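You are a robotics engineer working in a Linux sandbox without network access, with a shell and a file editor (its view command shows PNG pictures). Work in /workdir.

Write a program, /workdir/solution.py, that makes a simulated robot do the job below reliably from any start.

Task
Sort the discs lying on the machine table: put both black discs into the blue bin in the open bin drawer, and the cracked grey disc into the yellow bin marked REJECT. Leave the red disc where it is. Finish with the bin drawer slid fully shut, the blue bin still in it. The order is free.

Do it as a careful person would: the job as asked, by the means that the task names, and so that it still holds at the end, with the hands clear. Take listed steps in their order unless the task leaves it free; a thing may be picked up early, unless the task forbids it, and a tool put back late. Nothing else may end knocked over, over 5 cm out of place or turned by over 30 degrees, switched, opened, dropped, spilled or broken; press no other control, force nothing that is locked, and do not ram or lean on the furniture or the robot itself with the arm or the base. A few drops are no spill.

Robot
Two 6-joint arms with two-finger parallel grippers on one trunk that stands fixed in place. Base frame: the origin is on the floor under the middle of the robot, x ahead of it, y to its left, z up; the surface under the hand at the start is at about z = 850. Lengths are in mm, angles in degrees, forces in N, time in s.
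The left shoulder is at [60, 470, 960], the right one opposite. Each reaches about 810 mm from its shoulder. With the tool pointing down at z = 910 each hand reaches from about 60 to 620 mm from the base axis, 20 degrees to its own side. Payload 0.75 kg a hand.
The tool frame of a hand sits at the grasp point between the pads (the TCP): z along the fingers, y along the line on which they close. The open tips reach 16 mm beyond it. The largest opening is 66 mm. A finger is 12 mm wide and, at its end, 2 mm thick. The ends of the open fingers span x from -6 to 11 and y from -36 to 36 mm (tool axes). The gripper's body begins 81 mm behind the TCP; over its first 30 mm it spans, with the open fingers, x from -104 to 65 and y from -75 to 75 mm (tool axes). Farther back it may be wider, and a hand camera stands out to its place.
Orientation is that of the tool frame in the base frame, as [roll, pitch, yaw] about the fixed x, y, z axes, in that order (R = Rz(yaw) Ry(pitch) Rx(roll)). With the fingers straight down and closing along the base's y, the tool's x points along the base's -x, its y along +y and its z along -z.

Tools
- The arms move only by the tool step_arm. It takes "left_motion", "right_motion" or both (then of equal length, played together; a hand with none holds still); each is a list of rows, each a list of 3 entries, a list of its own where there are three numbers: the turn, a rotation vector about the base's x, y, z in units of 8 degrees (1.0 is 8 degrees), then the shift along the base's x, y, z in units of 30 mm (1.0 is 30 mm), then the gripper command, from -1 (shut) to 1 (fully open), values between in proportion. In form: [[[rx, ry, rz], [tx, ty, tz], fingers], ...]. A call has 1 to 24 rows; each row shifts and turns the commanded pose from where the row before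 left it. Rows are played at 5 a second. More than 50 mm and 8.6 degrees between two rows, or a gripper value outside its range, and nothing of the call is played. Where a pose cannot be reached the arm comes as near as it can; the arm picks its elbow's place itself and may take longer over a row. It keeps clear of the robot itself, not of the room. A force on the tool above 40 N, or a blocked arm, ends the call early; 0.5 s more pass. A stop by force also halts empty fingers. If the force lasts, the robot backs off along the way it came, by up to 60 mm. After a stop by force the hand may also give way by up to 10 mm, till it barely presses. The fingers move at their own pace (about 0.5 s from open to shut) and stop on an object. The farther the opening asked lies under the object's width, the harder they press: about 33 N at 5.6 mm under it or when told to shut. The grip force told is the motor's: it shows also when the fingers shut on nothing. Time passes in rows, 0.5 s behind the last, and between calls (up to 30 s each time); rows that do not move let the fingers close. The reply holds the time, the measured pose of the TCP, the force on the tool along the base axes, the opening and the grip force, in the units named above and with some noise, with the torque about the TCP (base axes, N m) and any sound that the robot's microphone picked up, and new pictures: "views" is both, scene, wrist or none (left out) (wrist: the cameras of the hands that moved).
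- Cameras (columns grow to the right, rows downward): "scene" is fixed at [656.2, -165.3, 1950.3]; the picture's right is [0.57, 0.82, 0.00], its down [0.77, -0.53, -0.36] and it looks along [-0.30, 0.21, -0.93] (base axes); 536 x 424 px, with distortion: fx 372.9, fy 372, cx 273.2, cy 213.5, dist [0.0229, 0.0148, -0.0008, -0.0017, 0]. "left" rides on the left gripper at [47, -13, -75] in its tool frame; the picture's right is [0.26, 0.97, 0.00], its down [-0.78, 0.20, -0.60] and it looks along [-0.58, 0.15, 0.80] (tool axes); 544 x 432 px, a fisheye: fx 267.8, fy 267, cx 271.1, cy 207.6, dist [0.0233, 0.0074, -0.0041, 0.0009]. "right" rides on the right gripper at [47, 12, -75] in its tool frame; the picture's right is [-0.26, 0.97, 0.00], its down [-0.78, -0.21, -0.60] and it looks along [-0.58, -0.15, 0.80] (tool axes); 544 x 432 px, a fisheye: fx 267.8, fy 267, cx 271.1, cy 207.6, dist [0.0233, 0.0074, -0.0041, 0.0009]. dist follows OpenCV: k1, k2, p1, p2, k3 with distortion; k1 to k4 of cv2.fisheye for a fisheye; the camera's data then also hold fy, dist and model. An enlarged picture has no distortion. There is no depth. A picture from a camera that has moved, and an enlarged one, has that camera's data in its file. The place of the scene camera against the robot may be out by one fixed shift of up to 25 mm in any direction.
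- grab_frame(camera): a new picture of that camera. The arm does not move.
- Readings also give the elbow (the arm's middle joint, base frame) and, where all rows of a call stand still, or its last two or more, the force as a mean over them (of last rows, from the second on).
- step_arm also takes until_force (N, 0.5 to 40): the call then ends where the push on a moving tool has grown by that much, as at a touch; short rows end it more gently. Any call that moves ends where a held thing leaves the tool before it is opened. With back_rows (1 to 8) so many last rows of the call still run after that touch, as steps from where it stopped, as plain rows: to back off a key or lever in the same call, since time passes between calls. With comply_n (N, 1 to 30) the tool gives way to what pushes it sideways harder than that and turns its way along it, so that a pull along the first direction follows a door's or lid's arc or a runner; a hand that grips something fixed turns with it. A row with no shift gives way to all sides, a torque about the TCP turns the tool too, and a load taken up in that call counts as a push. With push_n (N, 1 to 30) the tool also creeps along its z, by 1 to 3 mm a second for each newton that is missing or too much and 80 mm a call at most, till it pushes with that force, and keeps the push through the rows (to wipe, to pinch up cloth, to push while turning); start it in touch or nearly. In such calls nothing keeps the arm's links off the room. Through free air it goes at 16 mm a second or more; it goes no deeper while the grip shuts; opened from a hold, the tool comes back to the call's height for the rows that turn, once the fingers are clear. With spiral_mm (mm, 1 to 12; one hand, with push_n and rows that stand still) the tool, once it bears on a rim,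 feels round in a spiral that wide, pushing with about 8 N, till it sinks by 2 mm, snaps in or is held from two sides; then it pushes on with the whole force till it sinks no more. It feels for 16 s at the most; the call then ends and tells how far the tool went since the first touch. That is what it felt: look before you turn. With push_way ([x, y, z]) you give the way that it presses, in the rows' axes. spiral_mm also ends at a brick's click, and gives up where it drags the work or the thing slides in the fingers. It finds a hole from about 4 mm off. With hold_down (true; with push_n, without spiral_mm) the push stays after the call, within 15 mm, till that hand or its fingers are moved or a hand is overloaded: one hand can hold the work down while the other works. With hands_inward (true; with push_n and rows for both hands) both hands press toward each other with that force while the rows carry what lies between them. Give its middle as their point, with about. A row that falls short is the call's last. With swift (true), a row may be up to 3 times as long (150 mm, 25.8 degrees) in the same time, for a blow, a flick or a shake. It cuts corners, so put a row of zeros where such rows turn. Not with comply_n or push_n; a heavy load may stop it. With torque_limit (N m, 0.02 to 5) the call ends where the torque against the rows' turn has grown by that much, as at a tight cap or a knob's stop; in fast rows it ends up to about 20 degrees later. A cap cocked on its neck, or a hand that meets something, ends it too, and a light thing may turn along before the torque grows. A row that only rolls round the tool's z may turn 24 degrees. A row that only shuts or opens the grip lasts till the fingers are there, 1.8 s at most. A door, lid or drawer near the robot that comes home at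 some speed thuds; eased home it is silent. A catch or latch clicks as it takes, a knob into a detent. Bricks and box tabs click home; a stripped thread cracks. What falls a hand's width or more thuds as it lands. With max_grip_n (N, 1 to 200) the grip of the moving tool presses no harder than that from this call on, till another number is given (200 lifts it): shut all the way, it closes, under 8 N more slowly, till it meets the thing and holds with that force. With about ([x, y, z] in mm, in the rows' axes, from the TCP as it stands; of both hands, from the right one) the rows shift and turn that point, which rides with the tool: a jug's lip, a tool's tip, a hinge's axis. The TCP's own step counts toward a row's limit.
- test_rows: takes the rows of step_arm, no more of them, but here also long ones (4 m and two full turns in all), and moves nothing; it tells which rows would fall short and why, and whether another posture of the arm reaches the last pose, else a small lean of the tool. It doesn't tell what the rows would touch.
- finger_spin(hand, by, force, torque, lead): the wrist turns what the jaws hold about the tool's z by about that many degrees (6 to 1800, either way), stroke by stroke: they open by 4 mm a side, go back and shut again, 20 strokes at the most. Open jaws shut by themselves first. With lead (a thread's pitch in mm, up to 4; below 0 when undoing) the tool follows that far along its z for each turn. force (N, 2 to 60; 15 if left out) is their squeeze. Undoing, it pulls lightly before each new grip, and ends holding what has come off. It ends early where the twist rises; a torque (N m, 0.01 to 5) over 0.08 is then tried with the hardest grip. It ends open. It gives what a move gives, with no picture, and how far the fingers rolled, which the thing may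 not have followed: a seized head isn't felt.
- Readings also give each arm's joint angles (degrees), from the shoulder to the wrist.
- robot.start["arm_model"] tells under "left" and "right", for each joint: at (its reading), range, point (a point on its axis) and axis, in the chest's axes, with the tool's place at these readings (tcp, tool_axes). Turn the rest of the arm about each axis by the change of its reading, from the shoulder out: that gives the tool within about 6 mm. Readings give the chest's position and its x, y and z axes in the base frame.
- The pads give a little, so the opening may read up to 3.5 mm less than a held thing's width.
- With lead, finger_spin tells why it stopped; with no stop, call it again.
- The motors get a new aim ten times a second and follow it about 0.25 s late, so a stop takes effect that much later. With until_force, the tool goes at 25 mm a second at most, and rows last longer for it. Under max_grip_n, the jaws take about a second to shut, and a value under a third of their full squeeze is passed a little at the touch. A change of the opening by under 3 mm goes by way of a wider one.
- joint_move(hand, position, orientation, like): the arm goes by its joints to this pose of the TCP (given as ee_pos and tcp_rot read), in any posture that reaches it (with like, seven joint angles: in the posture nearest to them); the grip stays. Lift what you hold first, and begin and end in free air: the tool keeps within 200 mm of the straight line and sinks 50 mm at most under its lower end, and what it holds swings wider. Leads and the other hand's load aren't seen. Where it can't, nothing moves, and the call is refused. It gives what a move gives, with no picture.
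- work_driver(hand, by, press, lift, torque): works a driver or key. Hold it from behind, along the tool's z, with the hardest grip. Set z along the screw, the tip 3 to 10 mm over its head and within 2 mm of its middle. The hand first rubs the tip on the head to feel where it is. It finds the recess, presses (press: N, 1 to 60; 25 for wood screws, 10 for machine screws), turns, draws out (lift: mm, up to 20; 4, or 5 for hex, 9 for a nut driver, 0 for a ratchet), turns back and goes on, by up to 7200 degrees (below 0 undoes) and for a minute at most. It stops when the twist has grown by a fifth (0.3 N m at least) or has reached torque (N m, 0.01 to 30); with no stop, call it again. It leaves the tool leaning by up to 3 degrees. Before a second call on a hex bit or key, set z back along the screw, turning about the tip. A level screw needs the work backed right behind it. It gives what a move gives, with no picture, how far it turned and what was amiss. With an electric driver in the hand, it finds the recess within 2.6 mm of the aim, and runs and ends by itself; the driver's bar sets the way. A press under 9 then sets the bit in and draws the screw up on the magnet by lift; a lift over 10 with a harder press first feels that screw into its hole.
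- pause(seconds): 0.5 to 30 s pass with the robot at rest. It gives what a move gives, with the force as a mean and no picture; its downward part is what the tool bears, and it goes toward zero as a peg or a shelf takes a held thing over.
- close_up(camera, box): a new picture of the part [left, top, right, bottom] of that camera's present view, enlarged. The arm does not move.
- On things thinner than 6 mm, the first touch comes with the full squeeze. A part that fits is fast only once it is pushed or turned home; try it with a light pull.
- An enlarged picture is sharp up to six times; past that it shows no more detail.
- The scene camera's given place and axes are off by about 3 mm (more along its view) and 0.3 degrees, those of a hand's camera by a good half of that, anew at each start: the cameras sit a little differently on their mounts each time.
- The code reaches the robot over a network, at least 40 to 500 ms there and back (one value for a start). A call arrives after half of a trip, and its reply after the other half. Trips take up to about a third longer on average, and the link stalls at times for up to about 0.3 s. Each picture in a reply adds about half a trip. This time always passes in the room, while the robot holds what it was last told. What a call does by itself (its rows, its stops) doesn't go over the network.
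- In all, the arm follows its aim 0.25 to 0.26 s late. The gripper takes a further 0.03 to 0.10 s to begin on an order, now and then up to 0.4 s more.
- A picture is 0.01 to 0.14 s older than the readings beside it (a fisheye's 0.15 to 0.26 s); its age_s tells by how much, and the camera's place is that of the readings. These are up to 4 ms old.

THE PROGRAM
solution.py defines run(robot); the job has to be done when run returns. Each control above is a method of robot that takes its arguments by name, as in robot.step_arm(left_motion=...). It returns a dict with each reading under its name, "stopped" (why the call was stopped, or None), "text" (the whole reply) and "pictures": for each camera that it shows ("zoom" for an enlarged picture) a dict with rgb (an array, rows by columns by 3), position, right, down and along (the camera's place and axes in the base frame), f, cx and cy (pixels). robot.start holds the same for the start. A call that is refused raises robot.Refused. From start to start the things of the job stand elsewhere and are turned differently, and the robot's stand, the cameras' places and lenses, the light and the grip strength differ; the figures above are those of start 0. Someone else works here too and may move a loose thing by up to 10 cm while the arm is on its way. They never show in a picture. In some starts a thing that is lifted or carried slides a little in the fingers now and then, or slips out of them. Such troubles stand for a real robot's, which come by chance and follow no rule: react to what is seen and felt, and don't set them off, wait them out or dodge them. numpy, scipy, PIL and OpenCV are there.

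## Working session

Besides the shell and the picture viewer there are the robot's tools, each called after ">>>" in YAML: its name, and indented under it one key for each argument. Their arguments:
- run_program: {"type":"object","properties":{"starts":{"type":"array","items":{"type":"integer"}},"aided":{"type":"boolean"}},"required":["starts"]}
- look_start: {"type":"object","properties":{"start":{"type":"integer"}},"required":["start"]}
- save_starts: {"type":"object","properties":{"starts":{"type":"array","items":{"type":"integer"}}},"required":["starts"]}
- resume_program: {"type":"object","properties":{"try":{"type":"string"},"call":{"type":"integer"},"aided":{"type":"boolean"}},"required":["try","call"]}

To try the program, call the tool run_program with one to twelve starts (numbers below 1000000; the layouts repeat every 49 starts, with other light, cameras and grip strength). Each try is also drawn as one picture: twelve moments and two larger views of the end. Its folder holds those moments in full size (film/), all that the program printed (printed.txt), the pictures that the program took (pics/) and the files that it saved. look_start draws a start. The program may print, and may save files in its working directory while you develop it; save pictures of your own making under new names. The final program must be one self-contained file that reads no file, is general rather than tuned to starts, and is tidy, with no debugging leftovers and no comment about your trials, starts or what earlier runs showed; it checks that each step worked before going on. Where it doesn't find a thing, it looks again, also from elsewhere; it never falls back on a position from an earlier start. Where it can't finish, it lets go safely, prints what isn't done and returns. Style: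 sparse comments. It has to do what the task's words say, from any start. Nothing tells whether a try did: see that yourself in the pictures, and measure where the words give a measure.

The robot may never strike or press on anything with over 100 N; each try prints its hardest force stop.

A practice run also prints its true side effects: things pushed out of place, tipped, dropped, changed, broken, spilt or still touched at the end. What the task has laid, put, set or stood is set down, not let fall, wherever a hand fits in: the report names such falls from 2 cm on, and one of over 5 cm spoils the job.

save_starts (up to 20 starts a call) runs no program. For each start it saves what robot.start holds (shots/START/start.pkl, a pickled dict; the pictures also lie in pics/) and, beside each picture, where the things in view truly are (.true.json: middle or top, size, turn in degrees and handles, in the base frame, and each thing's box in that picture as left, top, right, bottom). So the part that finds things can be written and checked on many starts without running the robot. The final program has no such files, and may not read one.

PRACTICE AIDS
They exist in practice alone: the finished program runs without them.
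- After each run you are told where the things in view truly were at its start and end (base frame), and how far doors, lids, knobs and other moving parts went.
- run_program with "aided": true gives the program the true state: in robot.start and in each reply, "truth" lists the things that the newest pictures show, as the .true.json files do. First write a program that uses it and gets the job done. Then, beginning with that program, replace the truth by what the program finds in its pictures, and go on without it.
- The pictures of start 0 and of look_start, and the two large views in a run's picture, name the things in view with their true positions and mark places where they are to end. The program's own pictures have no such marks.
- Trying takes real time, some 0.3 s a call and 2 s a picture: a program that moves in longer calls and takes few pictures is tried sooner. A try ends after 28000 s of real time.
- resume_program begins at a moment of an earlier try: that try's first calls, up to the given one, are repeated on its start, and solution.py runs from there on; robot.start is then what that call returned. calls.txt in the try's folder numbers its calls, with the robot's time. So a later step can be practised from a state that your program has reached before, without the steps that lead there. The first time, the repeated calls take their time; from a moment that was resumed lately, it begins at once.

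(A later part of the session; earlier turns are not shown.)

```bash
cd /workdir && cat build.sh && cat src/c_job.py
```

```text
cd /workdir
cat src/a_vision.py src/b_arm.py src/c_job.py > sol_dev.py
if [ "$1" = final ]; then grep -v '# DEV$' sol_dev.py > solution.py; else cat sol_dev.py src/dev.py > solution.py; fi
python3 -c "import ast;ast.parse(open('solution.py').read())"


# ---------------------------------------------------------------- the job

WORK_LOW, WORK_HIGH = np.array([170.0, -660.0]), np.array([800.0, 680.0])
TRAVEL_Z, CARRY_Z = 985.0, TABLE + 24.0
SAG = 33.0
DRAWER_TRAVEL = 170.0
DISC_COUNT = {"black": 2, "grey": 1}


@dataclass
class Approach:
    """The way into a bin: wait at the gate, step over the wall, end in the bin's mouth, let go at the tip."""
    rotation: np.ndarray
    gate: np.ndarray
    commands: list
    tip: np.ndarray


class Job:
    def __init__(self, robot):
        self.robot = robot
        self.left, self.right = Arm(robot, "left"), Arm(robot, "right")
        self.arms = (self.left, self.right)
        self.scene_shift = np.zeros(3)
        self.scene = None
        self.bins = {}
        self.outlines = {}
        self.covered = dict.fromkeys(BIN_HSV, 0)
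        self.handle = None
        self.open_handle = None
        self.discs = []
        self.to_sort = dict(DISC_COUNT)
        self.failed_grasps = []
        self.vain_searches = 0
        self.pushes = 0

    # ---- looking

    def scene_view(self, reply):
        view = View(next(iter(reply["pictures"].values())))
        view.position = view.position + self.scene_shift
        return view

    def grab_scene(self):
        self.scene = self.scene_view(self.robot.grab_frame(camera="scene"))

    def close_up(self, low, high, heights):
        """An enlarged scene picture of a block of the room, or the whole picture if it is out of view."""
        corners = self.scene.pixels(list(itertools.product((low[0], high[0]), (low[1], high[1]), heights)))
        first = np.clip(corners.min(0), 0, self.scene.size - 1)
        last = np.clip(corners.max(0), 0, self.scene.size - 1)
        if (last - first).min() < 25:
            return self.scene
        return self.scene_view(self.robot.close_up(camera="scene", box=[int(v) for v in (*first, *last)]))

    def see_bin(self, colour):
        """A bin's pose from the scene camera, or None if it is not clearly seen."""
        blob = bin_blob(self.scene, colour, WORK_LOW, WORK_HIGH + 200)
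        if blob is None:
            return None
        self.outlines[colour] = blob
        middle = self.scene.at_height(np.argwhere(blob).mean(0)[::-1], TABLE + 50)
        view = self.close_up(middle - 115, middle + 115, (TABLE, TABLE + 90))
        found = fit_bin(view, colour, middle[:2] - 80, middle[:2] + 80)
        if found is None or found.match < 0.75:
            return None
        self.outlines[colour] = blob | self.scene.cover(found.place(BIN_CORNERS))
        return found

    def check_bins(self):
        """Notice a bin that has been moved: its colour shows where it did not before."""
        self.grab_scene()
        for colour, outline in self.outlines.items():
            blob = bin_blob(self.scene, colour, WORK_LOW, WORK_HIGH + 200)
            print("  moved", colour, None if blob is None else round((blob & ~grow(outline, 1)).sum() / outline.sum(), 3))  # DEV
            if blob is not None and (blob & ~grow(outline, 1)).sum() > 0.04 * outline.sum():
                self.bins[colour] = self.see_bin(colour) or self.bins[colour]
                raise Setback("the %s bin has been moved" % colour)

    def in_drawer(self, point):
        x, y = point[:2] - self.handle[:2]
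        return HANDLE_TO_FRONT < x < 235 and abs(y) < 205

    def settle(self, disc, view):
        """Put a disc on whatever it lies on; None if that is a bin or outside the work area."""
        if any(bin_.holds(view.along_sight(disc.top, bin_.foot[2] + BIN_FLOOR + DISC_HEIGHT))
               for bin_ in self.bins.values()):
            return None
        top = view.along_sight(disc.top, DRAWER_FLOOR + DISC_HEIGHT)
        if self.in_drawer(top):
            # Only black discs pass over the drawer, and the cable loops in it look like grey ones.
            return replace(disc, top=top) if disc.kind == "black" else None
        return disc if disc.top[0] < self.handle[0] + 150 else None

    def loose_discs(self, views, low=WORK_LOW, high=WORK_HIGH):
        found = (self.settle(d, views[0]) for d in find_discs(views, low, high, TABLE + DISC_HEIGHT) if d.kind)
        return [d for d in found if d is not None and d.score > 0.55]

    def survey(self):
        """With both arms out of the way, find the drawer, the bins and the loose discs."""
        for arm in self.arms:
            self.park(arm)
        self.grab_scene()
        cuts = np.linspace(-560, 560, 4)
        views = [self.close_up((220, y0 - 25), (660, y1 + 25), (TABLE,)) for y0, y1 in zip(cuts, cuts[1:])]
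        views.append(self.scene)
        self.handle = find_handle(views, (350, -300), (850, 600))
        self.bins = {colour: found for colour in BIN_HSV if (found := self.see_bin(colour))}
        self.discs = []
        if self.handle is None or len(self.bins) < 2:
            self.search()
        self.discs = self.loose_discs(views)
        print("  survey", self.handle, self.bins, self.discs)  # DEV

    def lookouts(self):
        """Hand pictures that together cover the table."""
        for arm in self.arms:
            for x, y in ((300, 480), (420, 330), (520, 280), (380, 150), (280, 20)):
                self.travel(arm, np.array([x, arm.outward * y, 1040.0]), leaning(0.0, 0.25, -0.5 * arm.outward))
                yield arm.look()
            self.park(arm)

    def search(self):
        """Look with the hands for whatever the scene camera does not show."""
        views = list(self.lookouts())
        for view in views:
            if self.handle is None:
                self.handle = find_handle([view], view.position - 300, view.position + 300)
        for colour in set(BIN_HSV) - set(self.bins):
            found = [fit_bin(view, colour, WORK_LOW, WORK_HIGH + 200) for view in views]
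            found = [trace_bin(view, colour, bin_) for view, bin_ in zip(views, found) if bin_]
            if any(bin_.match > 0.6 for bin_ in found):
                self.bins[colour] = max(found, key=lambda bin_: bin_.match)
        if self.handle is None or len(self.bins) < 2:
            raise Setback("the drawer or a bin was not found")
        for view in views:
            self.discs += [d for d in self.loose_discs([view], view.position - 260, view.position + 260)
                           if all(apart(d.top, e.top) > 30 for e in self.discs)]

    def calibrate(self):
        """Learn each hand's lean, and the scene camera's shift from discs that the hands see too."""
        seen = []
        for arm in self.arms:
            if not arm.edges:
                arm.look(self.robot.start)
            for x, y, yaw in ((330, 230, -0.3), (400, 330, 0.3)):
                self.travel(arm, np.array([x, arm.outward * y, 1070.0]), leaning(arm.outward * yaw, 0.15, 0.0))
                seen.append(arm.look())
            self.park(arm)
        self.survey()
        pairs = [(far.top, near.top) for view in seen
                 for near in self.loose_discs([view], view.position - 280, view.position + 280)
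                 for far in self.discs if far.kind == near.kind and apart(far.top, near.top) < 45]
        if pairs:
            far, near = np.array(pairs).transpose(1, 0, 2)
            slant = (far - self.scene.position)[:, :2] / (self.scene.position[2] - TABLE)
            self.scene_shift = least_squares(
                lambda s: np.append((far - near)[:, :2] + s[:2] + s[2] * slant, s[2] / 4),
                np.append(np.median(near - far, 0)[:2], 0), loss="soft_l1", f_scale=4).x
        print("shift", len(pairs), self.scene_shift, [np.degrees(a.offsets).round(1) for a in self.arms])  # DEV
        return True

    # ---- moving about

    def obstacles(self, discs=()):
        boxes = drawer_parts(self.handle) + [wall for bin_ in self.bins.values() for wall in bin_walls(bin_)]
        return boxes + [Box(d.foot, yaw, (-19, -8, 0), (19, 8, DISC_HEIGHT))
                        for d in discs for yaw in np.radians([0, 45, 90, 135])]

    def rise(self, arm, z=TRAVEL_Z):
        """Draw the hand back along its fingers up to height z."""
        tip, rotation = arm.tip, arm.rotation
        goal = arm.within_reach(tip + rotation[:, 2] * (z - tip[2]) / min(rotation[2, 2], -0.8), rotation)
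        for trim in (False, True):
            if arm.tip[2] < z - 15:
                arm.go(goal, rotation, step=20, trim=trim)

    def travel(self, arm, tip, rotation):
        """Go up, across above everything on the table, and down along the fingers."""
        self.rise(arm)
        above = tip + rotation[:, 2] * max(0, TRAVEL_Z - tip[2]) / min(rotation[2, 2], -0.8)
        arm.go(arm.within_reach(above, rotation), rotation)
        if tip[2] < TRAVEL_Z:
            arm.go(arm.within_reach(tip, rotation), rotation, step=20)

    def low_route(self, arm, tip, rotation):
        """Poses that lead to tip just above the table, round whatever stands on it, or None."""
        start = np.append(arm.tip[:2], CARRY_Z)
        points, rotations = map(np.array, zip((start, arm.rotation), *arm.path(start, arm.rotation, tip, rotation, 25)))
        hands = LOADED_HAND[::2] @ rotations.transpose(0, 2, 1) - 12 * UP
        bow = np.sin(np.linspace(0, np.pi, len(points)))[:, None] * unit(np.cross(UP, tip - start + 1e-3))
        boxes = self.obstacles()
        best = (np.inf, None)
        for width in sorted(range(-200, 201, 25), key=abs):
            tips = points + width * bow
            if abs(width) > best[0] or any(arm.stretch(p, r) > REACH or apart(p, arm.shoulder) < 170 or p[0] < WORK_LOW[0]
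                                           for p, r in zip(tips[1:-1], rotations[1:-1])):
                continue
            room = clearance(tips[:, None] + hands, boxes)
            crowding = sum(max(0, 55 - min(apart(p, d.top) for p in tips)) for d in self.discs)
            cost = abs(width) + 3 * np.maximum(0, 25 - room).sum() + 2 * crowding
            if room.min() > min(12, room[0] - 1, room[-1] - 1) and room.min() > 0 and cost < best[0]:
                best = (cost, list(zip(tips[1:], rotations[1:])))
        return best[1]

    def carry(self, arm, tip, rotation):
        """Take the held disc to a pose just above the table, low all the way; False if there is no such way."""
        self.check_bins()
        route = self.low_route(arm, tip, rotation)
        print("  route", route and len(route), arm.tip, tip)  # DEV
        if route is None:
            return False
        lifted = np.append(arm.tip[:2], CARRY_Z), arm.rotation
        for _ in range(3):
            if arm.tip[2] < CARRY_Z - 10:
                arm.go(*lifted, step=12, trim=True)
        size = max(3, int(np.ceil(len(route) / 3)))
        for first in range(0, len(route), size):
            print("  carry", arm.tip, arm.lag)  # DEV
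            if not arm.follow([arm.command(*pose, trim=True) for pose in route[first:first + size]], step=40):
                raise Setback("the %s arm was stopped on its way" % arm.side)
            self.check_bins()
        print("  carry", arm.tip, arm.lag)  # DEV
        return True

    def park(self, arm):
        bearing = arm.outward * np.radians(60)
        tip = arm.shoulder + spin(bearing) @ [250, 0, 130]
        if np.linalg.norm(arm.tip - tip) > 40:
            self.travel(arm, tip, leaning(bearing))

    # ---- picking

    def failures_at(self, point):
        return [rotation for place, rotation in self.failed_grasps if apart(place, point) < 25]

    def plan_grasp(self, arm, foot, others):
        """The roomiest way to set the finger ends level on either side of a disc: (cost, rotation, opening).

        A fit so tight that the tapered fingers have to slide along a wall is the last resort."""
        bearing = arm.bearing(foot)
        options = []
        leans = [(lean, 0) for lean in (0, 3, 7, 14, 20, -10, 30, 40)]
        if self.in_drawer(foot):
            leans += itertools.product((5, 9), (-90, -65, 65, 90))
        for yaw, (lean, side) in itertools.product(np.radians(range(-165, 181, 15)), leans):
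            rotation = leaning(yaw, np.radians(lean), yaw + np.radians(side))
            if (abs(wrap(yaw - bearing)) < np.radians(152)
                    and max(arm.stretch(foot + h * UP, rotation) for h in (0, 30)) < EASY_REACH):
                awkward = 0.3 * abs(lean) + 0.8 * max(0, lean - 20) + 1.2 * abs(wrap(yaw - bearing / 2))
                tried = sum(np.linalg.norm(turn_vector(rotation @ r.T)) < 0.5 for r in self.failures_at(foot))
                options.append((awkward + 12 * tried, rotation))
        if not options or apart(foot, arm.shoulder) < 170:
            return None
        rotations = np.array([rotation for _, rotation in options])
        plans = []
        for opening, price in ((64.0, 0.0), (52.0, 4.0)):
            between = np.array([[0, y, -h] for y in np.linspace(-opening / 2, opening / 2, 17) for h in (20, 36)])
            room, inside = (clearance(foot + points @ rotations.transpose(0, 2, 1), self.obstacles(others))
                            for points in (hand_points(opening), between))
            plans += [(awkward + price + np.interp(gap, [-2, 0, 1, 16], [150, 130, 30, 0]), rotation, opening)
                      for (awkward, rotation), gap, free in zip(options, room, inside > 0) if free and gap > -2]
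        return min(plans, key=lambda plan: plan[0], default=None)

    def spot_disc(self, arm, disc, radius):
        """Find a disc again from the hand; its shadow changes colours, so only red rules one out."""
        view = arm.look()
        found = [refine_disc(view, replace(d, kind=disc.kind))
                 for d in find_discs([view], disc.top - radius - 30, disc.top + radius + 30, disc.top[2])
                 if d.kind != "red" and apart(d.top, disc.top) < radius]
        print("  spot", found)  # DEV
        if not any(d.score > 0.35 for d in found):
            raise Setback("the %s disc is not seen where it was" % disc.kind)
        return max(found, key=lambda d: d.score)

    def press_down(self, arm, surface):
        """Lower the hand in small steps until it rests lightly on a surface near the given height."""
        stalled = 0
        for _ in range(16):
            z = arm.tip[2]
            if not arm.nudge([0, 0, -2.5]):
                return
            stalled = stalled + 1 if z - arm.tip[2] < 0.7 else 0
            if stalled >= (3 if arm.tip[2] < surface + 10 else 7):
                arm.nudge([0, 0, 4.0])
                return
        raise Setback("the hand did not meet the surface")

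    def pick(self, arm, disc, rotation, opening):
        # A leaning finger meets the table with one corner; that corner should be beside the disc's middle.
        lean, along = rotation[2, 0], rotation[:, 2]
< truncated lines 299-342 >
...tion = leaning(bin_.yaw + np.radians(yaw), np.radians(lean), bearing + np.radians(side))
            if (side and not lean) or arm.stretch(bin_.foot, rotation) > REACH + 30:
                continue
            twist = abs(arm.twist(bin_.foot, rotation)[0])
            if twist > np.radians(150) or 0.15 * lean + twist > best[0]:
                continue
            local = LOADED_HAND @ rotation.T @ spin(bin_.yaw)
            cells = spots[:, None] + np.round(local[:, :2]).astype(int) + RELIEF_SPAN
            for ground, price in grounds:
                heights = (ground[cells[..., 0], cells[..., 1]] - local[:, 2]).max(1)
                tips = bin_.place(np.column_stack([spots, heights]))
                stretch = np.maximum(*(arm.stretch(tips - d * rotation[:, 2], rotation) for d in (0, 50)))
                cost = (np.interp(heights, [0, 20, 38, 68], [0, 10, 28, 100], right=np.inf)
                        + np.interp(stretch, [EASY_REACH, REACH], [0, 3], right=np.inf)
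                        + 0.15 * lean + twist + 0.05 * np.abs(spots).sum(1))
                if cost.min() >= best[0]:
                    break
                if cost.min() + price < best[0]:
                    best = (cost.min() + price, tips[cost.argmin()], rotation)
        return best if np.isfinite(best[0]) else None

    def spot_bin(self, arm, colour):
        """Place a bin from the hand above it; False if it had to be found anew, and only roughly."""
        view, known = arm.look(), self.bins[colour]
        found = max((trace_bin(view, colour, Bin(known.foot, known.yaw + flip)) for flip in (0, np.pi)),
                    key=lambda bin_: bin_.match + 0.1 * np.cos(bin_.yaw - known.yaw))
        print("bin", colour, found, "was", known)  # DEV
        if found.match > 0.7:
            self.bins[colour] = found
            return True
        self.grab_scene()
        self.bins[colour] = (self.see_bin(colour)
                             or fit_bin(view, colour, known.foot[:2] - 170, known.foot[:2] + 170) or known)
        return False

    def lower_into(self, arm, tip, rotation):
        """Go down along the fingers in stages; True if the hand gets close to the tip."""
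        for height in (100, 75, 52, 34, 20, 9, 0):
            goal = arm.within_reach(tip - height * rotation[:, 2], rotation)
            if height and goal[2] > arm.tip[2] - 5:
                continue
            free = arm.move(goal, rotation, step=10 if height > 50 else 5, trim=True)
            print("  lower", height, ((arm.tip - goal) @ rotation).round(1), np.degrees(turn_vector(rotation.T @ arm.rotation)).round(1), arm.lag.round(1))  # DEV
            if not free or (height < 25 and (goal - arm.tip) @ rotation[:, 2] > 11):
                break
        return arm.tip[2] - tip[2] < 12 and apart(arm.tip, tip) < 15

    def plan_step_over(self, arm, mouth, rotation, source):
        """The shortest step from the open table over the walls into a bin: (gate, upper corners), or None."""
        hand, boxes, along = LOADED_HAND[::2] @ rotation.T, self.obstacles(), rotation[:, 2]
        best = (np.inf, None)
        for direction in np.radians(range(0, 360, 20)):
            gates = np.append(mouth[:2], CARRY_Z) + np.arange(80, 290, 10)[:, None] * spin(direction)[:, 0]
            gates = gates[(gates[:, 0] > WORK_LOW[0]) & (gates[:, 0] < self.handle[0] + 10)
                          & (arm.stretch(gates + 60 * UP, rotation) < REACH)]
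            gate = next((g for g in gates if clearance(g + hand - 12 * UP, boxes) > 20), None)
            if gate is None or apart(gate, arm.shoulder) < 200 or abs(arm.twist(gate, rotation)[0]) > np.radians(160):
                continue
            for z in np.arange(mouth[2] + 10, TRAVEL_Z, 6):
                corners = np.array([np.append(gate[:2], z), mouth + along * (z - mouth[2]) / along[2]])
                cost = 2 * z + apart(*corners) - 70 * unit(gate - mouth) @ unit(source - mouth)
                if cost < best[0] and clearance(np.linspace(*corners, 12)[:, None] + hand, boxes).min() > 8:
                    best = (cost, (gate, corners + SAG * np.array([UP, along / along[2]])))
        return best[1]

    def find_approach(self, arm, kind, source):
        """With the hand still empty, place the disc's bin and try the way into it; None if there is none."""
        colour = BIN_FOR[kind]
        pile = DISC_HEIGHT * (DISC_COUNT[kind] - self.to_sort[kind])
        arm.grip = 2 * RELEASE_OPEN / FULL_OPEN - 1
        plan = self.plan_set_down(arm, self.bins[colour], pile)
        for _ in range(5):
            if plan is None:
                break
            _, hover, hover_rotation = plan
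            self.travel(arm, hover - 130 * hover_rotation[:, 2], hover_rotation)
            sure = self.spot_bin(arm, colour)
            plan = self.plan_set_down(arm, self.bins[colour], pile)
            if not sure or plan is None:
                continue
            _, tip, rotation = plan
            print("set down", plan[0], (plan[1] - self.bins[colour].foot) @ spin(self.bins[colour].yaw), plan[2][:, 2], plan[2][:, 0])  # DEV
            mouth = tip + rotation[:, 2] * max(12, self.bins[colour].foot[2] + 40 - tip[2]) / rotation[2, 2]
            step_over = self.plan_step_over(arm, mouth, rotation, source)
            if step_over is None:
                break
            if apart(hover, tip) > 35 or np.linalg.norm(turn_vector(rotation @ hover_rotation.T)) > 0.4:
                self.travel(arm, tip - 130 * rotation[:, 2], rotation)
            if self.lower_into(arm, mouth, rotation):
                gate, corners = step_over
                print("  step over", gate, corners.tolist(), mouth)  # DEV
                over = [arm.command(arm.within_reach(corner, rotation), rotation) for corner in corners]
                down = [arm.command(mouth - height * rotation[:, 2], rotation, trim=True) for height in (12, 0)]
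                return Approach(rotation, gate, over + down, tip)
        return None

    def put_in_bin(self, arm, kind, approach):
        """Set the held disc down in its bin and see that it lies there."""
        colour, rotation = BIN_FOR[kind], approach.rotation
        bin_ = self.bins[colour]
        commands, covered_before = approach.commands, self.covered[colour]
        at_gate = self.carry(arm, approach.gate, rotation)
        try:
            if not at_gate:
                self.travel(arm, approach.tip - 110 * rotation[:, 2], rotation)
                commands = commands[-2:]
            arm.follow(commands, step=42)
            print("  stepped", not arm.blocked, (arm.tip - approach.tip) @ rotation, arm.tip[2] - self.bins[colour].foot[2], np.degrees(turn_vector(rotation.T @ arm.rotation)), arm.lag)  # DEV
            # Once it is within the walls, the disc can only end in the bin, though perhaps on top of another.
            covered_before = 0
            lowered = bin_.holds(arm.tip) and self.lower_into(arm, approach.tip, rotation)
            if not (lowered or (bin_.holds(arm.tip) and arm.tip[2] < bin_.foot[2] + 42)):
                raise Setback("the hand did not get down into the %s bin" % colour)
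            arm.set_fingers(RELEASE_OPEN)
        except Slip:
            if not bin_.holds(arm.tip):
                raise
            print("The %s disc slipped out of the fingers at the %s bin." % (kind, colour))
        self.to_sort[kind] -= 1
        if arm.tip[2] < approach.tip[2] + 35:
            arm.move(approach.tip - 50 * rotation[:, 2], rotation, step=8)
        self.rise(arm, TRAVEL_Z + 15)
        covered = floor_covered(arm.look(), colour, bin_)
        print("  covered", covered)  # DEV
        if covered < covered_before + 300:
            self.to_sort[kind] += 1
            raise Setback("the %s disc is not seen in the %s bin" % (kind, colour))
        self.covered[colour] = covered

    def free_spot(self, arm):
        """A clear place on the table for a disc, within easy reach of the other arm too."""
        spots = np.array([[x, y, TABLE] for x in self.handle[0] - np.arange(70, 215, 15) for y in range(-150, 151, 15)])
        room = clearance(spots[:, None] + 30 * UP * np.array([[0], [1]]), self.obstacles(self.discs))
        cost = [max(apart(s, a.shoulder) for a in self.arms) + 4 * max(0, 85 - r) for s, r in zip(spots, room)]
        for spot in spots[np.argsort(cost)[:30]]:
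            plan = self.plan_grasp(arm, spot, self.discs)
            if plan:
                return spot, plan[1]
        raise Setback("there is no free place on the table")

    def put_on_table(self, arm, spot, rotation):
        if not self.carry(arm, np.append(spot[:2], CARRY_Z), rotation):
            self.travel(arm, spot + 50 * UP, rotation)
        for height in (18, 9):
            arm.move(spot + height * UP, rotation, step=5, trim=True)
        self.press_down(arm, TABLE + 5)
        arm.set_fingers(56)
        self.rise(arm)

    # ---- sorting

    def take_stock(self):
        """Tell discs of a middling shade apart by elimination, and count in any that lie about after all."""
        plain = sorted((d for d in self.discs if d.kind != "red"), key=lambda d: d.shade)
        expected = ["black"] * self.to_sort["black"] + ["grey"] * self.to_sort["grey"]
        if len(plain) == len(expected):
            for disc, kind in zip(plain, expected):
                if 0.36 < disc.shade < 0.6:
                    disc.kind = kind
        for kind, count in DISC_COUNT.items():
            seen = sum(d.kind == kind for d in plain)
            self.to_sort[kind] = max(self.to_sort[kind], min(count, seen))

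    def wanted(self):
        return [disc for kind, count in self.to_sort.items()
                for disc in [d for d in self.discs if d.kind == kind and len(self.failures_at(d.top)) < 5][:count]]

    def choose(self):
        """The cheapest move: (arm, disc, grasp, whether that arm reaches the disc's bin), or None."""
        choices = []
        for arm in self.arms:
            set_down = {kind: self.plan_set_down(arm, self.bins[BIN_FOR[kind]], 0.0)
                        for kind in {d.kind for d in self.wanted()}}
            for disc in self.wanted():
                grasp = self.plan_grasp(arm, disc.foot, [d for d in self.discs if d is not disc])
                if grasp:
                    direct = set_down[disc.kind]
                    cost = grasp[0] + (min(direct[0], 60) if direct else 65) + 10 * len(self.failures_at(disc.top))
                    choices.append((cost, (arm, disc, grasp[1:], direct is not None)))
        print("  choices", [(round(c), a.side, d.kind, d.top[:2], g[0][:, 2], g[1], e) for c, (a, d, g, e) in choices])  # DEV
        return min(choices, key=lambda choice: choice[0])[1] if choices else None

    def sort_next(self):
        """Take one disc to its bin, or to where the other arm can take it over; True once none is left."""
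        self.survey()
        self.take_stock()
        if not any(self.to_sort.values()):
            return True
        if not self.wanted():
            self.search()
        choice = self.choose()
        if choice is None:
            self.vain_searches += 1
            return self.vain_searches >= 2
        arm, disc, (rotation, opening), direct = choice
        print("take", arm.side, disc.kind, disc.top[:2], "direct" if direct else "relay")  # DEV
        self.discs = [d for d in self.discs if d is not disc]
        self.failed_grasps.append((disc.top, rotation))
        approach = self.find_approach(arm, disc.kind, disc.foot) if direct else None
        relay = None if approach else self.free_spot(arm)
        self.pick(arm, disc, rotation, opening)
        self.failed_grasps.pop()
        if approach:
            self.put_in_bin(arm, disc.kind, approach)
        else:
            self.put_on_table(arm, *relay)
        return False

    # ---- the drawer

    def push_drawer(self, arm):
        """Push on the drawer's front, beside its handle, until it is hard against its stop."""
        def pose(tip):
            lean = np.interp(apart(tip, arm.shoulder), [500, 760], np.radians([22, 52]))
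            return tip, leaning(arm.bearing(tip), lean, arm.bearing(tip))

        x, y, z = self.handle + [HANDLE_TO_FRONT - 4, 115, 2]
        home = self.open_handle[0] + HANDLE_TO_FRONT - 4 + DRAWER_TRAVEL
        arm.grip = -1.0
        self.travel(arm, *pose(np.array([x - 65, y, z + 25])))
        arm.go(*pose(np.array([x - 40, y, z])), step=10, trim=True)
        stalled = 0
        while arm.tip[0] < home + 40:
            before = arm.tip[0]
            step = np.clip(home - 16 - before, 2.0, 24.0)
            free = arm.move(*pose(np.array([before + step, y, z])), step=8, trim=True)
            print("  push", (arm.tip - [home, y, z]).round(1), arm.lag.round(1), free)  # DEV
            stalled = stalled + step if arm.tip[0] - before < 0.3 * step else 0
            if not free or stalled >= (4 if before > home - 10 else 10) + 4 * self.pushes:
                break
        self.pushes += 1
        arm.move(*pose(arm.tip + [-45, 0, 15]), step=10)
        self.rise(arm)

    def shut_drawer(self):
        """Push the drawer home; True once it is seen to stand there."""
        self.survey()
        if self.open_handle is None:
            self.open_handle = self.handle
        print("drawer moved", self.handle - self.open_handle)  # DEV
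        if self.handle[0] - self.open_handle[0] > DRAWER_TRAVEL - 4:
            return True
        self.push_drawer(self.left)
        return False

    # ---- keeping on

    def recover(self):
        """Set down whatever is still held and bring the hands up."""
        for arm in self.arms:
            try:
                if arm.holding:
                    self.put_on_table(arm, *self.free_spot(arm))
                if arm.tip[2] < TABLE + 25 and arm.width < 44:
                    arm.set_fingers(RELEASE_OPEN + 4)
                self.rise(arm)
            except (Setback, self.robot.Refused) as setback:
                print("While backing off: %s" % setback)

    def persist(self, step, tries):
        for _ in range(tries):
            try:
                if step():
                    return True
            except (Setback, self.robot.Refused) as setback:
                print("Looking again: %s" % setback)
                self.recover()
        return False


def run(robot):
    job = Job(robot)
    job.persist(job.calibrate, 3)
    job.persist(job.sort_next, 18)
    shut = job.persist(job.shut_drawer, 5)
    undone = ["%d %s disc(s) not seen in the %s bin" % (count, kind, BIN_FOR[kind])
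              for kind, count in job.to_sort.items() if count]
    if not shut:
        undone.append("the drawer is not seen fully shut")
    elif not job.in_drawer(job.bins["blue"].foot):
        undone.append("the blue bin is not in the drawer")
    print("Not done: " + "; ".join(undone) if undone else "Done: the discs are sorted and the drawer is shut.")
```

```bash
cd /workdir && cat src/b_arm.py && cat src/dev.py && cat ed.py
```

```text
# ---------------------------------------------------------------- hand shape and obstacles

# Cuts through one finger: height above its end, span along the tool's x, inner and outer face.
FINGER = np.array([[0, -5, 5, 0, 2], [50, -25, 15, 3, 25], [62, -31, 22, 4, 27], [75, -35, 22, 5, 28],
                   [92, -29, 15, 5, 28]], float)
HELD_DISC = np.array([spin(a) @ [DISC_RADIUS, 0, z] for a in np.radians(range(0, 360, 30)) for z in (0, -DISC_HEIGHT)])
RELIEF_SPAN = 260


def finger_cut(height, width, side):
    x0, x1, y0, y1 = (np.interp(height, FINGER[:, 0], FINGER[:, k]) for k in range(1, 5))
    return np.array([[x, side * (width / 2 + y), -height] for x in (x0, (x0 + x1) / 2, x1) for y in (y0, y1)])


def hand_points(width):
    """Points on the hand, in tool axes from midway between the finger ends."""
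    def block(x0, x1, y, near, far):
        return np.array(list(itertools.product(
            np.linspace(x0, x1, int((x1 - x0) / 10) + 1), np.linspace(-y, y, int(y / 5) + 1), (-near, -far))))

    fingers = [finger_cut(h, width, side) for h in range(0, 92, 7) for side in (1, -1)]
    return np.concatenate(fingers + [block(-41, 23, 76, 92, 122), block(38, 60, 22, 86, 108),
                                     block(-110, -55, 30, 101, 145)])


LOADED_HAND = np.concatenate([hand_points(RELEASE_OPEN), HELD_DISC])


@dataclass
class Box:
    origin: np.ndarray
    yaw: float
    low: tuple
    high: tuple

    def distance(self, points):
        q = (points - self.origin) @ spin(self.yaw)
        gap = np.maximum(np.subtract(self.low, q), q - self.high)
        return np.linalg.norm(np.maximum(gap, 0), axis=-1) + np.minimum(gap.max(-1), 0)


def bin_walls(bin_):
    spans = [((58, -52.5, 0), (66.5, 52.5, 78)), ((-66.5, -46, 0), (-61, 46, 46)),
             ((-61, -46, 0), (-52, 46, 22)), ((-52, -46, 0), (-42, 46, 11))]
    for y0, y1 in ((42.5, 52.5), (-52.5, -42.5)):
        spans += [((-53, y0, 0), (66.5, y1, 78)), ((-64, y0, 0), (-53, y1, 62))]
    return [Box(bin_.foot, bin_.yaw, *span) for span in spans]


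def drawer_parts(handle):
    spans = [((-5, -65, 31), (5, 65, 41)), ((0, -65, 31), (35, -55, 41)), ((0, 55, 31), (35, 65, 41)),
             ((35, -213, 0), (40, 213, 67)), ((232, -213, 0), (238, 215, 137)),
             ((35, -213, 0), (235, -197, 67)), ((35, 197, 0), (235, 213, 67)),
             ((74, -185, 0), (92, 185, 24)), ((45, -115, 0), (94, 80, 40)),
             ((108, -74, 0), (232, -52, 26)), ((108, 52, 0), (232, 74, 26))]
    return [Box(np.array([handle[0], handle[1], TABLE]), 0.0, *span) for span in spans]


def clearance(points, boxes):
    """Least distance to the boxes for each set of points (last axes: point, coordinate)."""
    least = np.full(points.shape[:-2], 200.0)
    middle = points.reshape(-1, 3).mean(0)
    spread = np.linalg.norm(points - middle, axis=-1).max()
    for box in boxes:
        if box.distance(middle) < spread + 60:
            least = np.minimum(least, box.distance(points).min(-1))
    return least


def relief(boxes, bin_, margin):
    """Heights of the boxes, widened by margin, above a bin's foot: a 1 mm grid in the bin's axes."""
    heights = np.full((2 * RELIEF_SPAN + 1,) * 2, BIN_FLOOR, np.float32)
    for box in sorted(boxes, key=lambda b: b.origin[2] + b.high[2]):
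        (x0, y0, _), (x1, y1, top) = box.low, box.high
        corners = box.origin + np.array([[x0, y0, top], [x0, y1, top], [x1, y1, top], [x1, y0, top]]) @ spin(box.yaw).T
        corners = (corners - bin_.foot) @ spin(bin_.yaw)
        cv2.fillConvexPoly(heights, np.round(corners[:, 1::-1] + RELIEF_SPAN).astype(np.int32), corners[0, 2] + margin / 2)
    return cv2.dilate(heights, cv2.getStructuringElement(cv2.MORPH_ELLIPSE, (2 * margin + 1,) * 2))


def leaning(yaw, lean=0.0, towards=0.0):
    """A hand turned by yaw whose fingers point lean away from straight down, in a compass direction."""
    return turn(lean * np.array([np.sin(towards), -np.cos(towards), 0])) @ spin(yaw) @ DOWN


# ---------------------------------------------------------------- arms

class Arm:
    """One arm, addressed by the point between its finger ends and its true orientation."""

    def __init__(self, robot, side):
        self.robot, self.side = robot, side
        self.outward = 1 if side == "left" else -1
        shoulder = robot.start["arm_model"][side]["point"][1]
        self.shoulder = np.add(robot.start["chest position"], shoulder)
        self.offsets = np.zeros(5)
        self.edges = []
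        self.grip = 1.0
        self.holding = False
        self.blocked = False
        self.read(robot.start)
        self.aim, self.aim_turn = self.tcp, self.read_turn

    def read(self, reply):
        self.tcp = np.array(reply[self.side + "_ee_pos"], float)
        self.read_turn = Rotation.from_euler("xyz", reply[self.side + "_tcp_rot"], degrees=True).as_matrix()
        self.width = reply[self.side + "_gripper_width"]

    @property
    def rotation(self):
        return self.skew(self.tcp, self.read_turn) @ self.read_turn

    @property
    def tip(self):
        return self.tcp + TIP * self.rotation[:, 2]

    @property
    def lag(self):
        return self.aim - self.tcp

    def bearing(self, point):
        return np.arctan2(point[1] - self.shoulder[1], point[0] - self.shoulder[0])

    def wrist(self, tip, rotation):
        return tip - (TIP + WRIST_TO_TCP) * rotation[:, 2] - self.shoulder

    def stretch(self, tip, rotation):
        return np.linalg.norm(self.wrist(tip, rotation), axis=-1)

    def within_reach(self, tip, rotation, reach=REACH):
        """The tip, drawn in level towards the shoulder as far as the arm's length requires."""
        wrist = self.wrist(tip, rotation)
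        radius = np.hypot(*wrist[:2])
        excess = max(0, radius - np.sqrt(max(reach ** 2 - wrist[2] ** 2, 1)))
        return tip - excess / radius * wrist * [1, 1, 0]

    def twist(self, tip, rotation):
        """The turn about the fingers, counted from the arm's plane, and the lean that is left."""
        local = spin(-self.bearing(tip)) @ rotation @ DOWN
        angle = np.arctan2(local[1, 0] - local[0, 1], local[0, 0] + local[1, 1])
        return angle, turn_vector(local @ spin(-angle))

    def joint_axes(self, tcp, rotation):
        wrist = self.wrist(tcp + TIP * rotation[:, 2], rotation)
        length = np.linalg.norm(wrist)
        bend = np.arccos(min(1, (FOREARM ** 2 + length ** 2 - UPPER_ARM ** 2) / (2 * FOREARM * length)))
        level = unit(np.cross(UP, wrist))
        forearm = turn(bend * level) @ wrist / length
        return np.array([UP, level, forearm, unit(np.cross(forearm, rotation[:, 2])), rotation[:, 2]])

    def skew(self, tcp, rotation):
        """How the joints' offsets turn the hand away from its reading in this posture."""
        return turn(self.offsets @ self.joint_axes(tcp, rotation))

    def calibrate(self, search=False):
        """Fit the joints' offsets so that the edges seen so far run along the room's axes."""
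        normals = np.concatenate([n for n, _, _ in self.edges])
        lengths = np.concatenate([length for _, length, _ in self.edges])
        axes = np.concatenate([np.broadcast_to(a, (len(n), 5, 3)) for n, _, a in self.edges])
        noise = np.radians(0.35 + 0.06 / lengths)
        prior = np.radians([1.0, 1.0, 4.0, 4.0, 4.0])
        if search:
            slopes = np.cross(axes, normals[:, None])
            trials = np.radians([(0, 0) + t for t in itertools.product(range(-10, 11), repeat=3)])
            self.offsets = max(trials, key=lambda t: lengths @ np.exp(
                -0.5 * (np.abs(normals + t @ slopes).min(1) / (noise + 0.005)) ** 2))
        for _ in range(8):
            turned = Rotation.from_rotvec(self.offsets @ axes).apply(normals)
            nearest = np.eye(3)[np.abs(turned).argmin(1)]
            error = (turned * nearest).sum(1)
            slope = np.einsum("njk,nk->nj", axes, np.cross(turned, nearest))
            weighted = slope.T / noise ** 2 / (1 + (error / (1.2 * noise)) ** 2) ** 2
            self.offsets = self.offsets - np.linalg.solve(
                weighted @ slope + np.diag(prior ** -2), weighted @ error + self.offsets / prior ** 2)

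    def look(self, reply=None):
        """A picture from the hand, with the hand masked out and the camera's place corrected."""
        if reply is None:
            self.play([self.row()] * 2)
            reply = self.robot.grab_frame(camera=self.side)
        if self.side + "_ee_pos" in reply:
            self.read(reply)
        view = View(reply["pictures"][self.side])
        tip = self.tcp + TIP * self.read_turn[:, 2]
        parts = [np.concatenate([finger_cut(h, self.width, side) for h in pair])
                 for side in (1, -1) for pair in zip(FINGER[:-1, 0], FINGER[1:, 0])]
        if self.holding:
            parts.append(HELD_DISC * [1.15, 1.15, 2.2] + [0, 0, 3])
        for part in parts:
            view.hidden |= view.cover(tip + part @ self.read_turn.T)
        pixels = np.stack(np.meshgrid(*map(np.arange, view.size)), -1)
        view.hidden |= view.rays(pixels) @ self.read_turn[:, 2] < 0.09
        view.hidden |= np.linalg.norm(pixels - view.centre, axis=-1) > 285
        view.hidden = grow(view.hidden, 5)
        self.edges.append(straight_edges(view) + (self.joint_axes(self.tcp, self.read_turn),))
        self.calibrate(search=len(self.edges) <= 3)
        skew = self.skew(self.tcp, self.read_turn)
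        view.axes = skew @ view.axes
        view.position = self.tcp + skew @ (view.position - self.tcp)
        return view

    def row(self, rotate=(0, 0, 0), shift=(0, 0, 0)):
        return [(np.degrees(rotate) / 8).tolist(), (np.array(shift) / 30).tolist(), float(self.grip)]

    def play(self, rows):
        """Play rows and follow the commanded pose; False if the arm was stopped on the way."""
        for first in range(0, len(rows), 24):
            batch = rows[first:first + 24]
            reply = self.robot.step_arm(**{self.side + "_motion": batch})
            self.read(reply)
            for rotate, shift, _ in batch:
                self.aim = self.aim + 30 * np.array(shift)
                self.aim_turn = turn(np.radians(rotate) * 8) @ self.aim_turn
            self.blocked = bool(reply["stopped"])
            stopped = self.blocked or any("out of reach" in name for name in reply)
            if stopped or np.linalg.norm(self.lag) > 60:
                self.aim, self.aim_turn = self.tcp, self.read_turn
            if self.holding and self.width < 30:
                self.set_fingers(RELEASE_OPEN)
                raise Slip("the disc slipped out of the fingers")
            if stopped:
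                return False
        return True

    def path(self, start, start_turn, end, end_turn, step):
        """Poses on a way round the shoulder that never winds the wrist through its end stop."""
        def polar(point, rotation):
            angle, lean = self.twist(point, rotation)
            return np.array([self.bearing(point), apart(point, self.shoulder), point[2], angle, *lean])

        a, b = polar(start, start_turn), polar(end, end_turn)
        d = b - a
        length = np.linalg.norm([d[0] * max(a[1], b[1]), d[1], d[2]])
        turning = max(abs(d[0] + d[3]), abs(d[0])) + np.linalg.norm(d[4:])
        count = int(np.ceil(max(length / step, np.degrees(turning) / 7, 1)))
        return [(spin(q[0]) @ [q[1], 0, q[2]] + self.shoulder * [1, 1, 0],
                 spin(q[0]) @ turn(q[4:]) @ spin(q[3]) @ DOWN)
                for q in (a + d * k / count for k in range(1, count + 1))]

    def command(self, tip, rotation, trim=False):
        """The pose to ask for; with trim, it allows for the amount by which the arm now trails its command."""
        aim = tip - TIP * rotation[:, 2]
        aim_turn = self.skew(aim, rotation).T @ rotation
        if trim:
            return aim + self.lag, self.aim_turn @ self.read_turn.T @ aim_turn
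        return aim, aim_turn

    def follow(self, commands, step):
        """Pass through commanded poses in one go, by rows of at most step."""
        poses = [(self.aim, self.aim_turn)]
        for command in commands:
            for aim, aim_turn in self.path(*poses[-1], *command, step):
                ahead = TIP * aim_turn[:, 2]
                poses.append((self.within_reach(aim + ahead, aim_turn, FULL_REACH) - ahead, aim_turn))
        return self.play([self.row(turn_vector(b[1] @ a[1].T), b[0] - a[0]) for a, b in zip(poses, poses[1:])])

    def move(self, tip, rotation, step=30.0, trim=False):
        return self.follow([self.command(tip, rotation, trim)], step)

    def go(self, tip, rotation, **options):
        """A move through free air; it may end a little short at the limit of the arm's reach."""
        if not self.move(tip, rotation, **options) and (self.blocked or np.linalg.norm(self.tip - tip) > 30):
            raise Setback("the %s arm was stopped on its way" % self.side)

    def nudge(self, shift, rows=1):
        return self.play([self.row(shift=np.array(shift) / rows)] * rows)

    def set_fingers(self, width):
        self.holding = False
        self.grip = 2 * width / FULL_OPEN - 1
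        if not self.play([self.row()] * 2):
            self.play([self.row()] * 2)


import pickle as _pk, builtins as _b, time as _t, traceback as _tb
_run = run
Bin.__repr__ = lambda b: f"Bin({b.foot.round(1)} {np.degrees(b.yaw):.1f} m{b.match:.2f})"
Disc.__repr__ = lambda d: f"{d.kind}({d.top.round(0)} {d.score:.2f} s{d.shade:.2f})"
_lines = []
def print(*a):
    _lines.append(f"[{len(_log)}] " + " ".join(str(x) for x in a))
    if a and isinstance(a[0], str) and not a[0].startswith(("  ", "touch", "bin", "drawer m", "set down", "closed", "shift", "take")): _b.print(f"[{len(_log)}]", *a)
_log = []
class _Rec:
    def __init__(s, r): s.r = r; s.start = r.start; s.Refused = r.Refused
    def __getattr__(s, n):
        def f(**k):
            rep = getattr(s.r, n)(**k)
            keep = dict(rep)
            _log.append((n, k, keep))
            if rep.get("stopped"): print("STOP", rep["stopped"][:150])
            for q in rep:
                if "out of reach" in q: print("SHORT", str(rep[q])[:150])
            return rep
        return f
def run(robot):
    np.set_printoptions(precision=2, suppress=True, linewidth=200)
    _log.clear(); _lines.clear()
    rec = _Rec(robot)
    if "left" not in (robot.start.get("pictures") or {}) or "right" not in robot.start["pictures"]:
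        rec.start = {**robot.start, "pictures": {c: robot.grab_frame(camera=c)["pictures"][c] for c in ("left", "right")}}
    try: _run(rec)
    except Exception: print("CRASH " + _tb.format_exc()); raise
    finally:
        def pack(r):
            r = dict(r); r["pictures"] = {c: {**p, "rgb": cv2.imencode(".png", p["rgb"])[1]} for c, p in (r.get("pictures") or {}).items()}
            return r
        _pk.dump((pack(rec.start), [(n, k, pack(r)) for n, k, r in _log]), open("log.pkl", "wb"))
        open("dev.txt", "w").write("\n".join(_lines) + "\n")
def sub(path, old, new):
    s=open(path).read()
    assert s.count(old)==1, (path, old[:60], s.count(old))
    open(path,"w").write(s.replace(old,new))
def between(path, a, b, new):
    s=open(path).read()
    i=s.index(a); j=s.index(b,i)
    open(path,"w").write(s[:i]+new+s[j:])
A,B,C="src/a_vision.py","src/b_arm.py","src/c_job.py"
```

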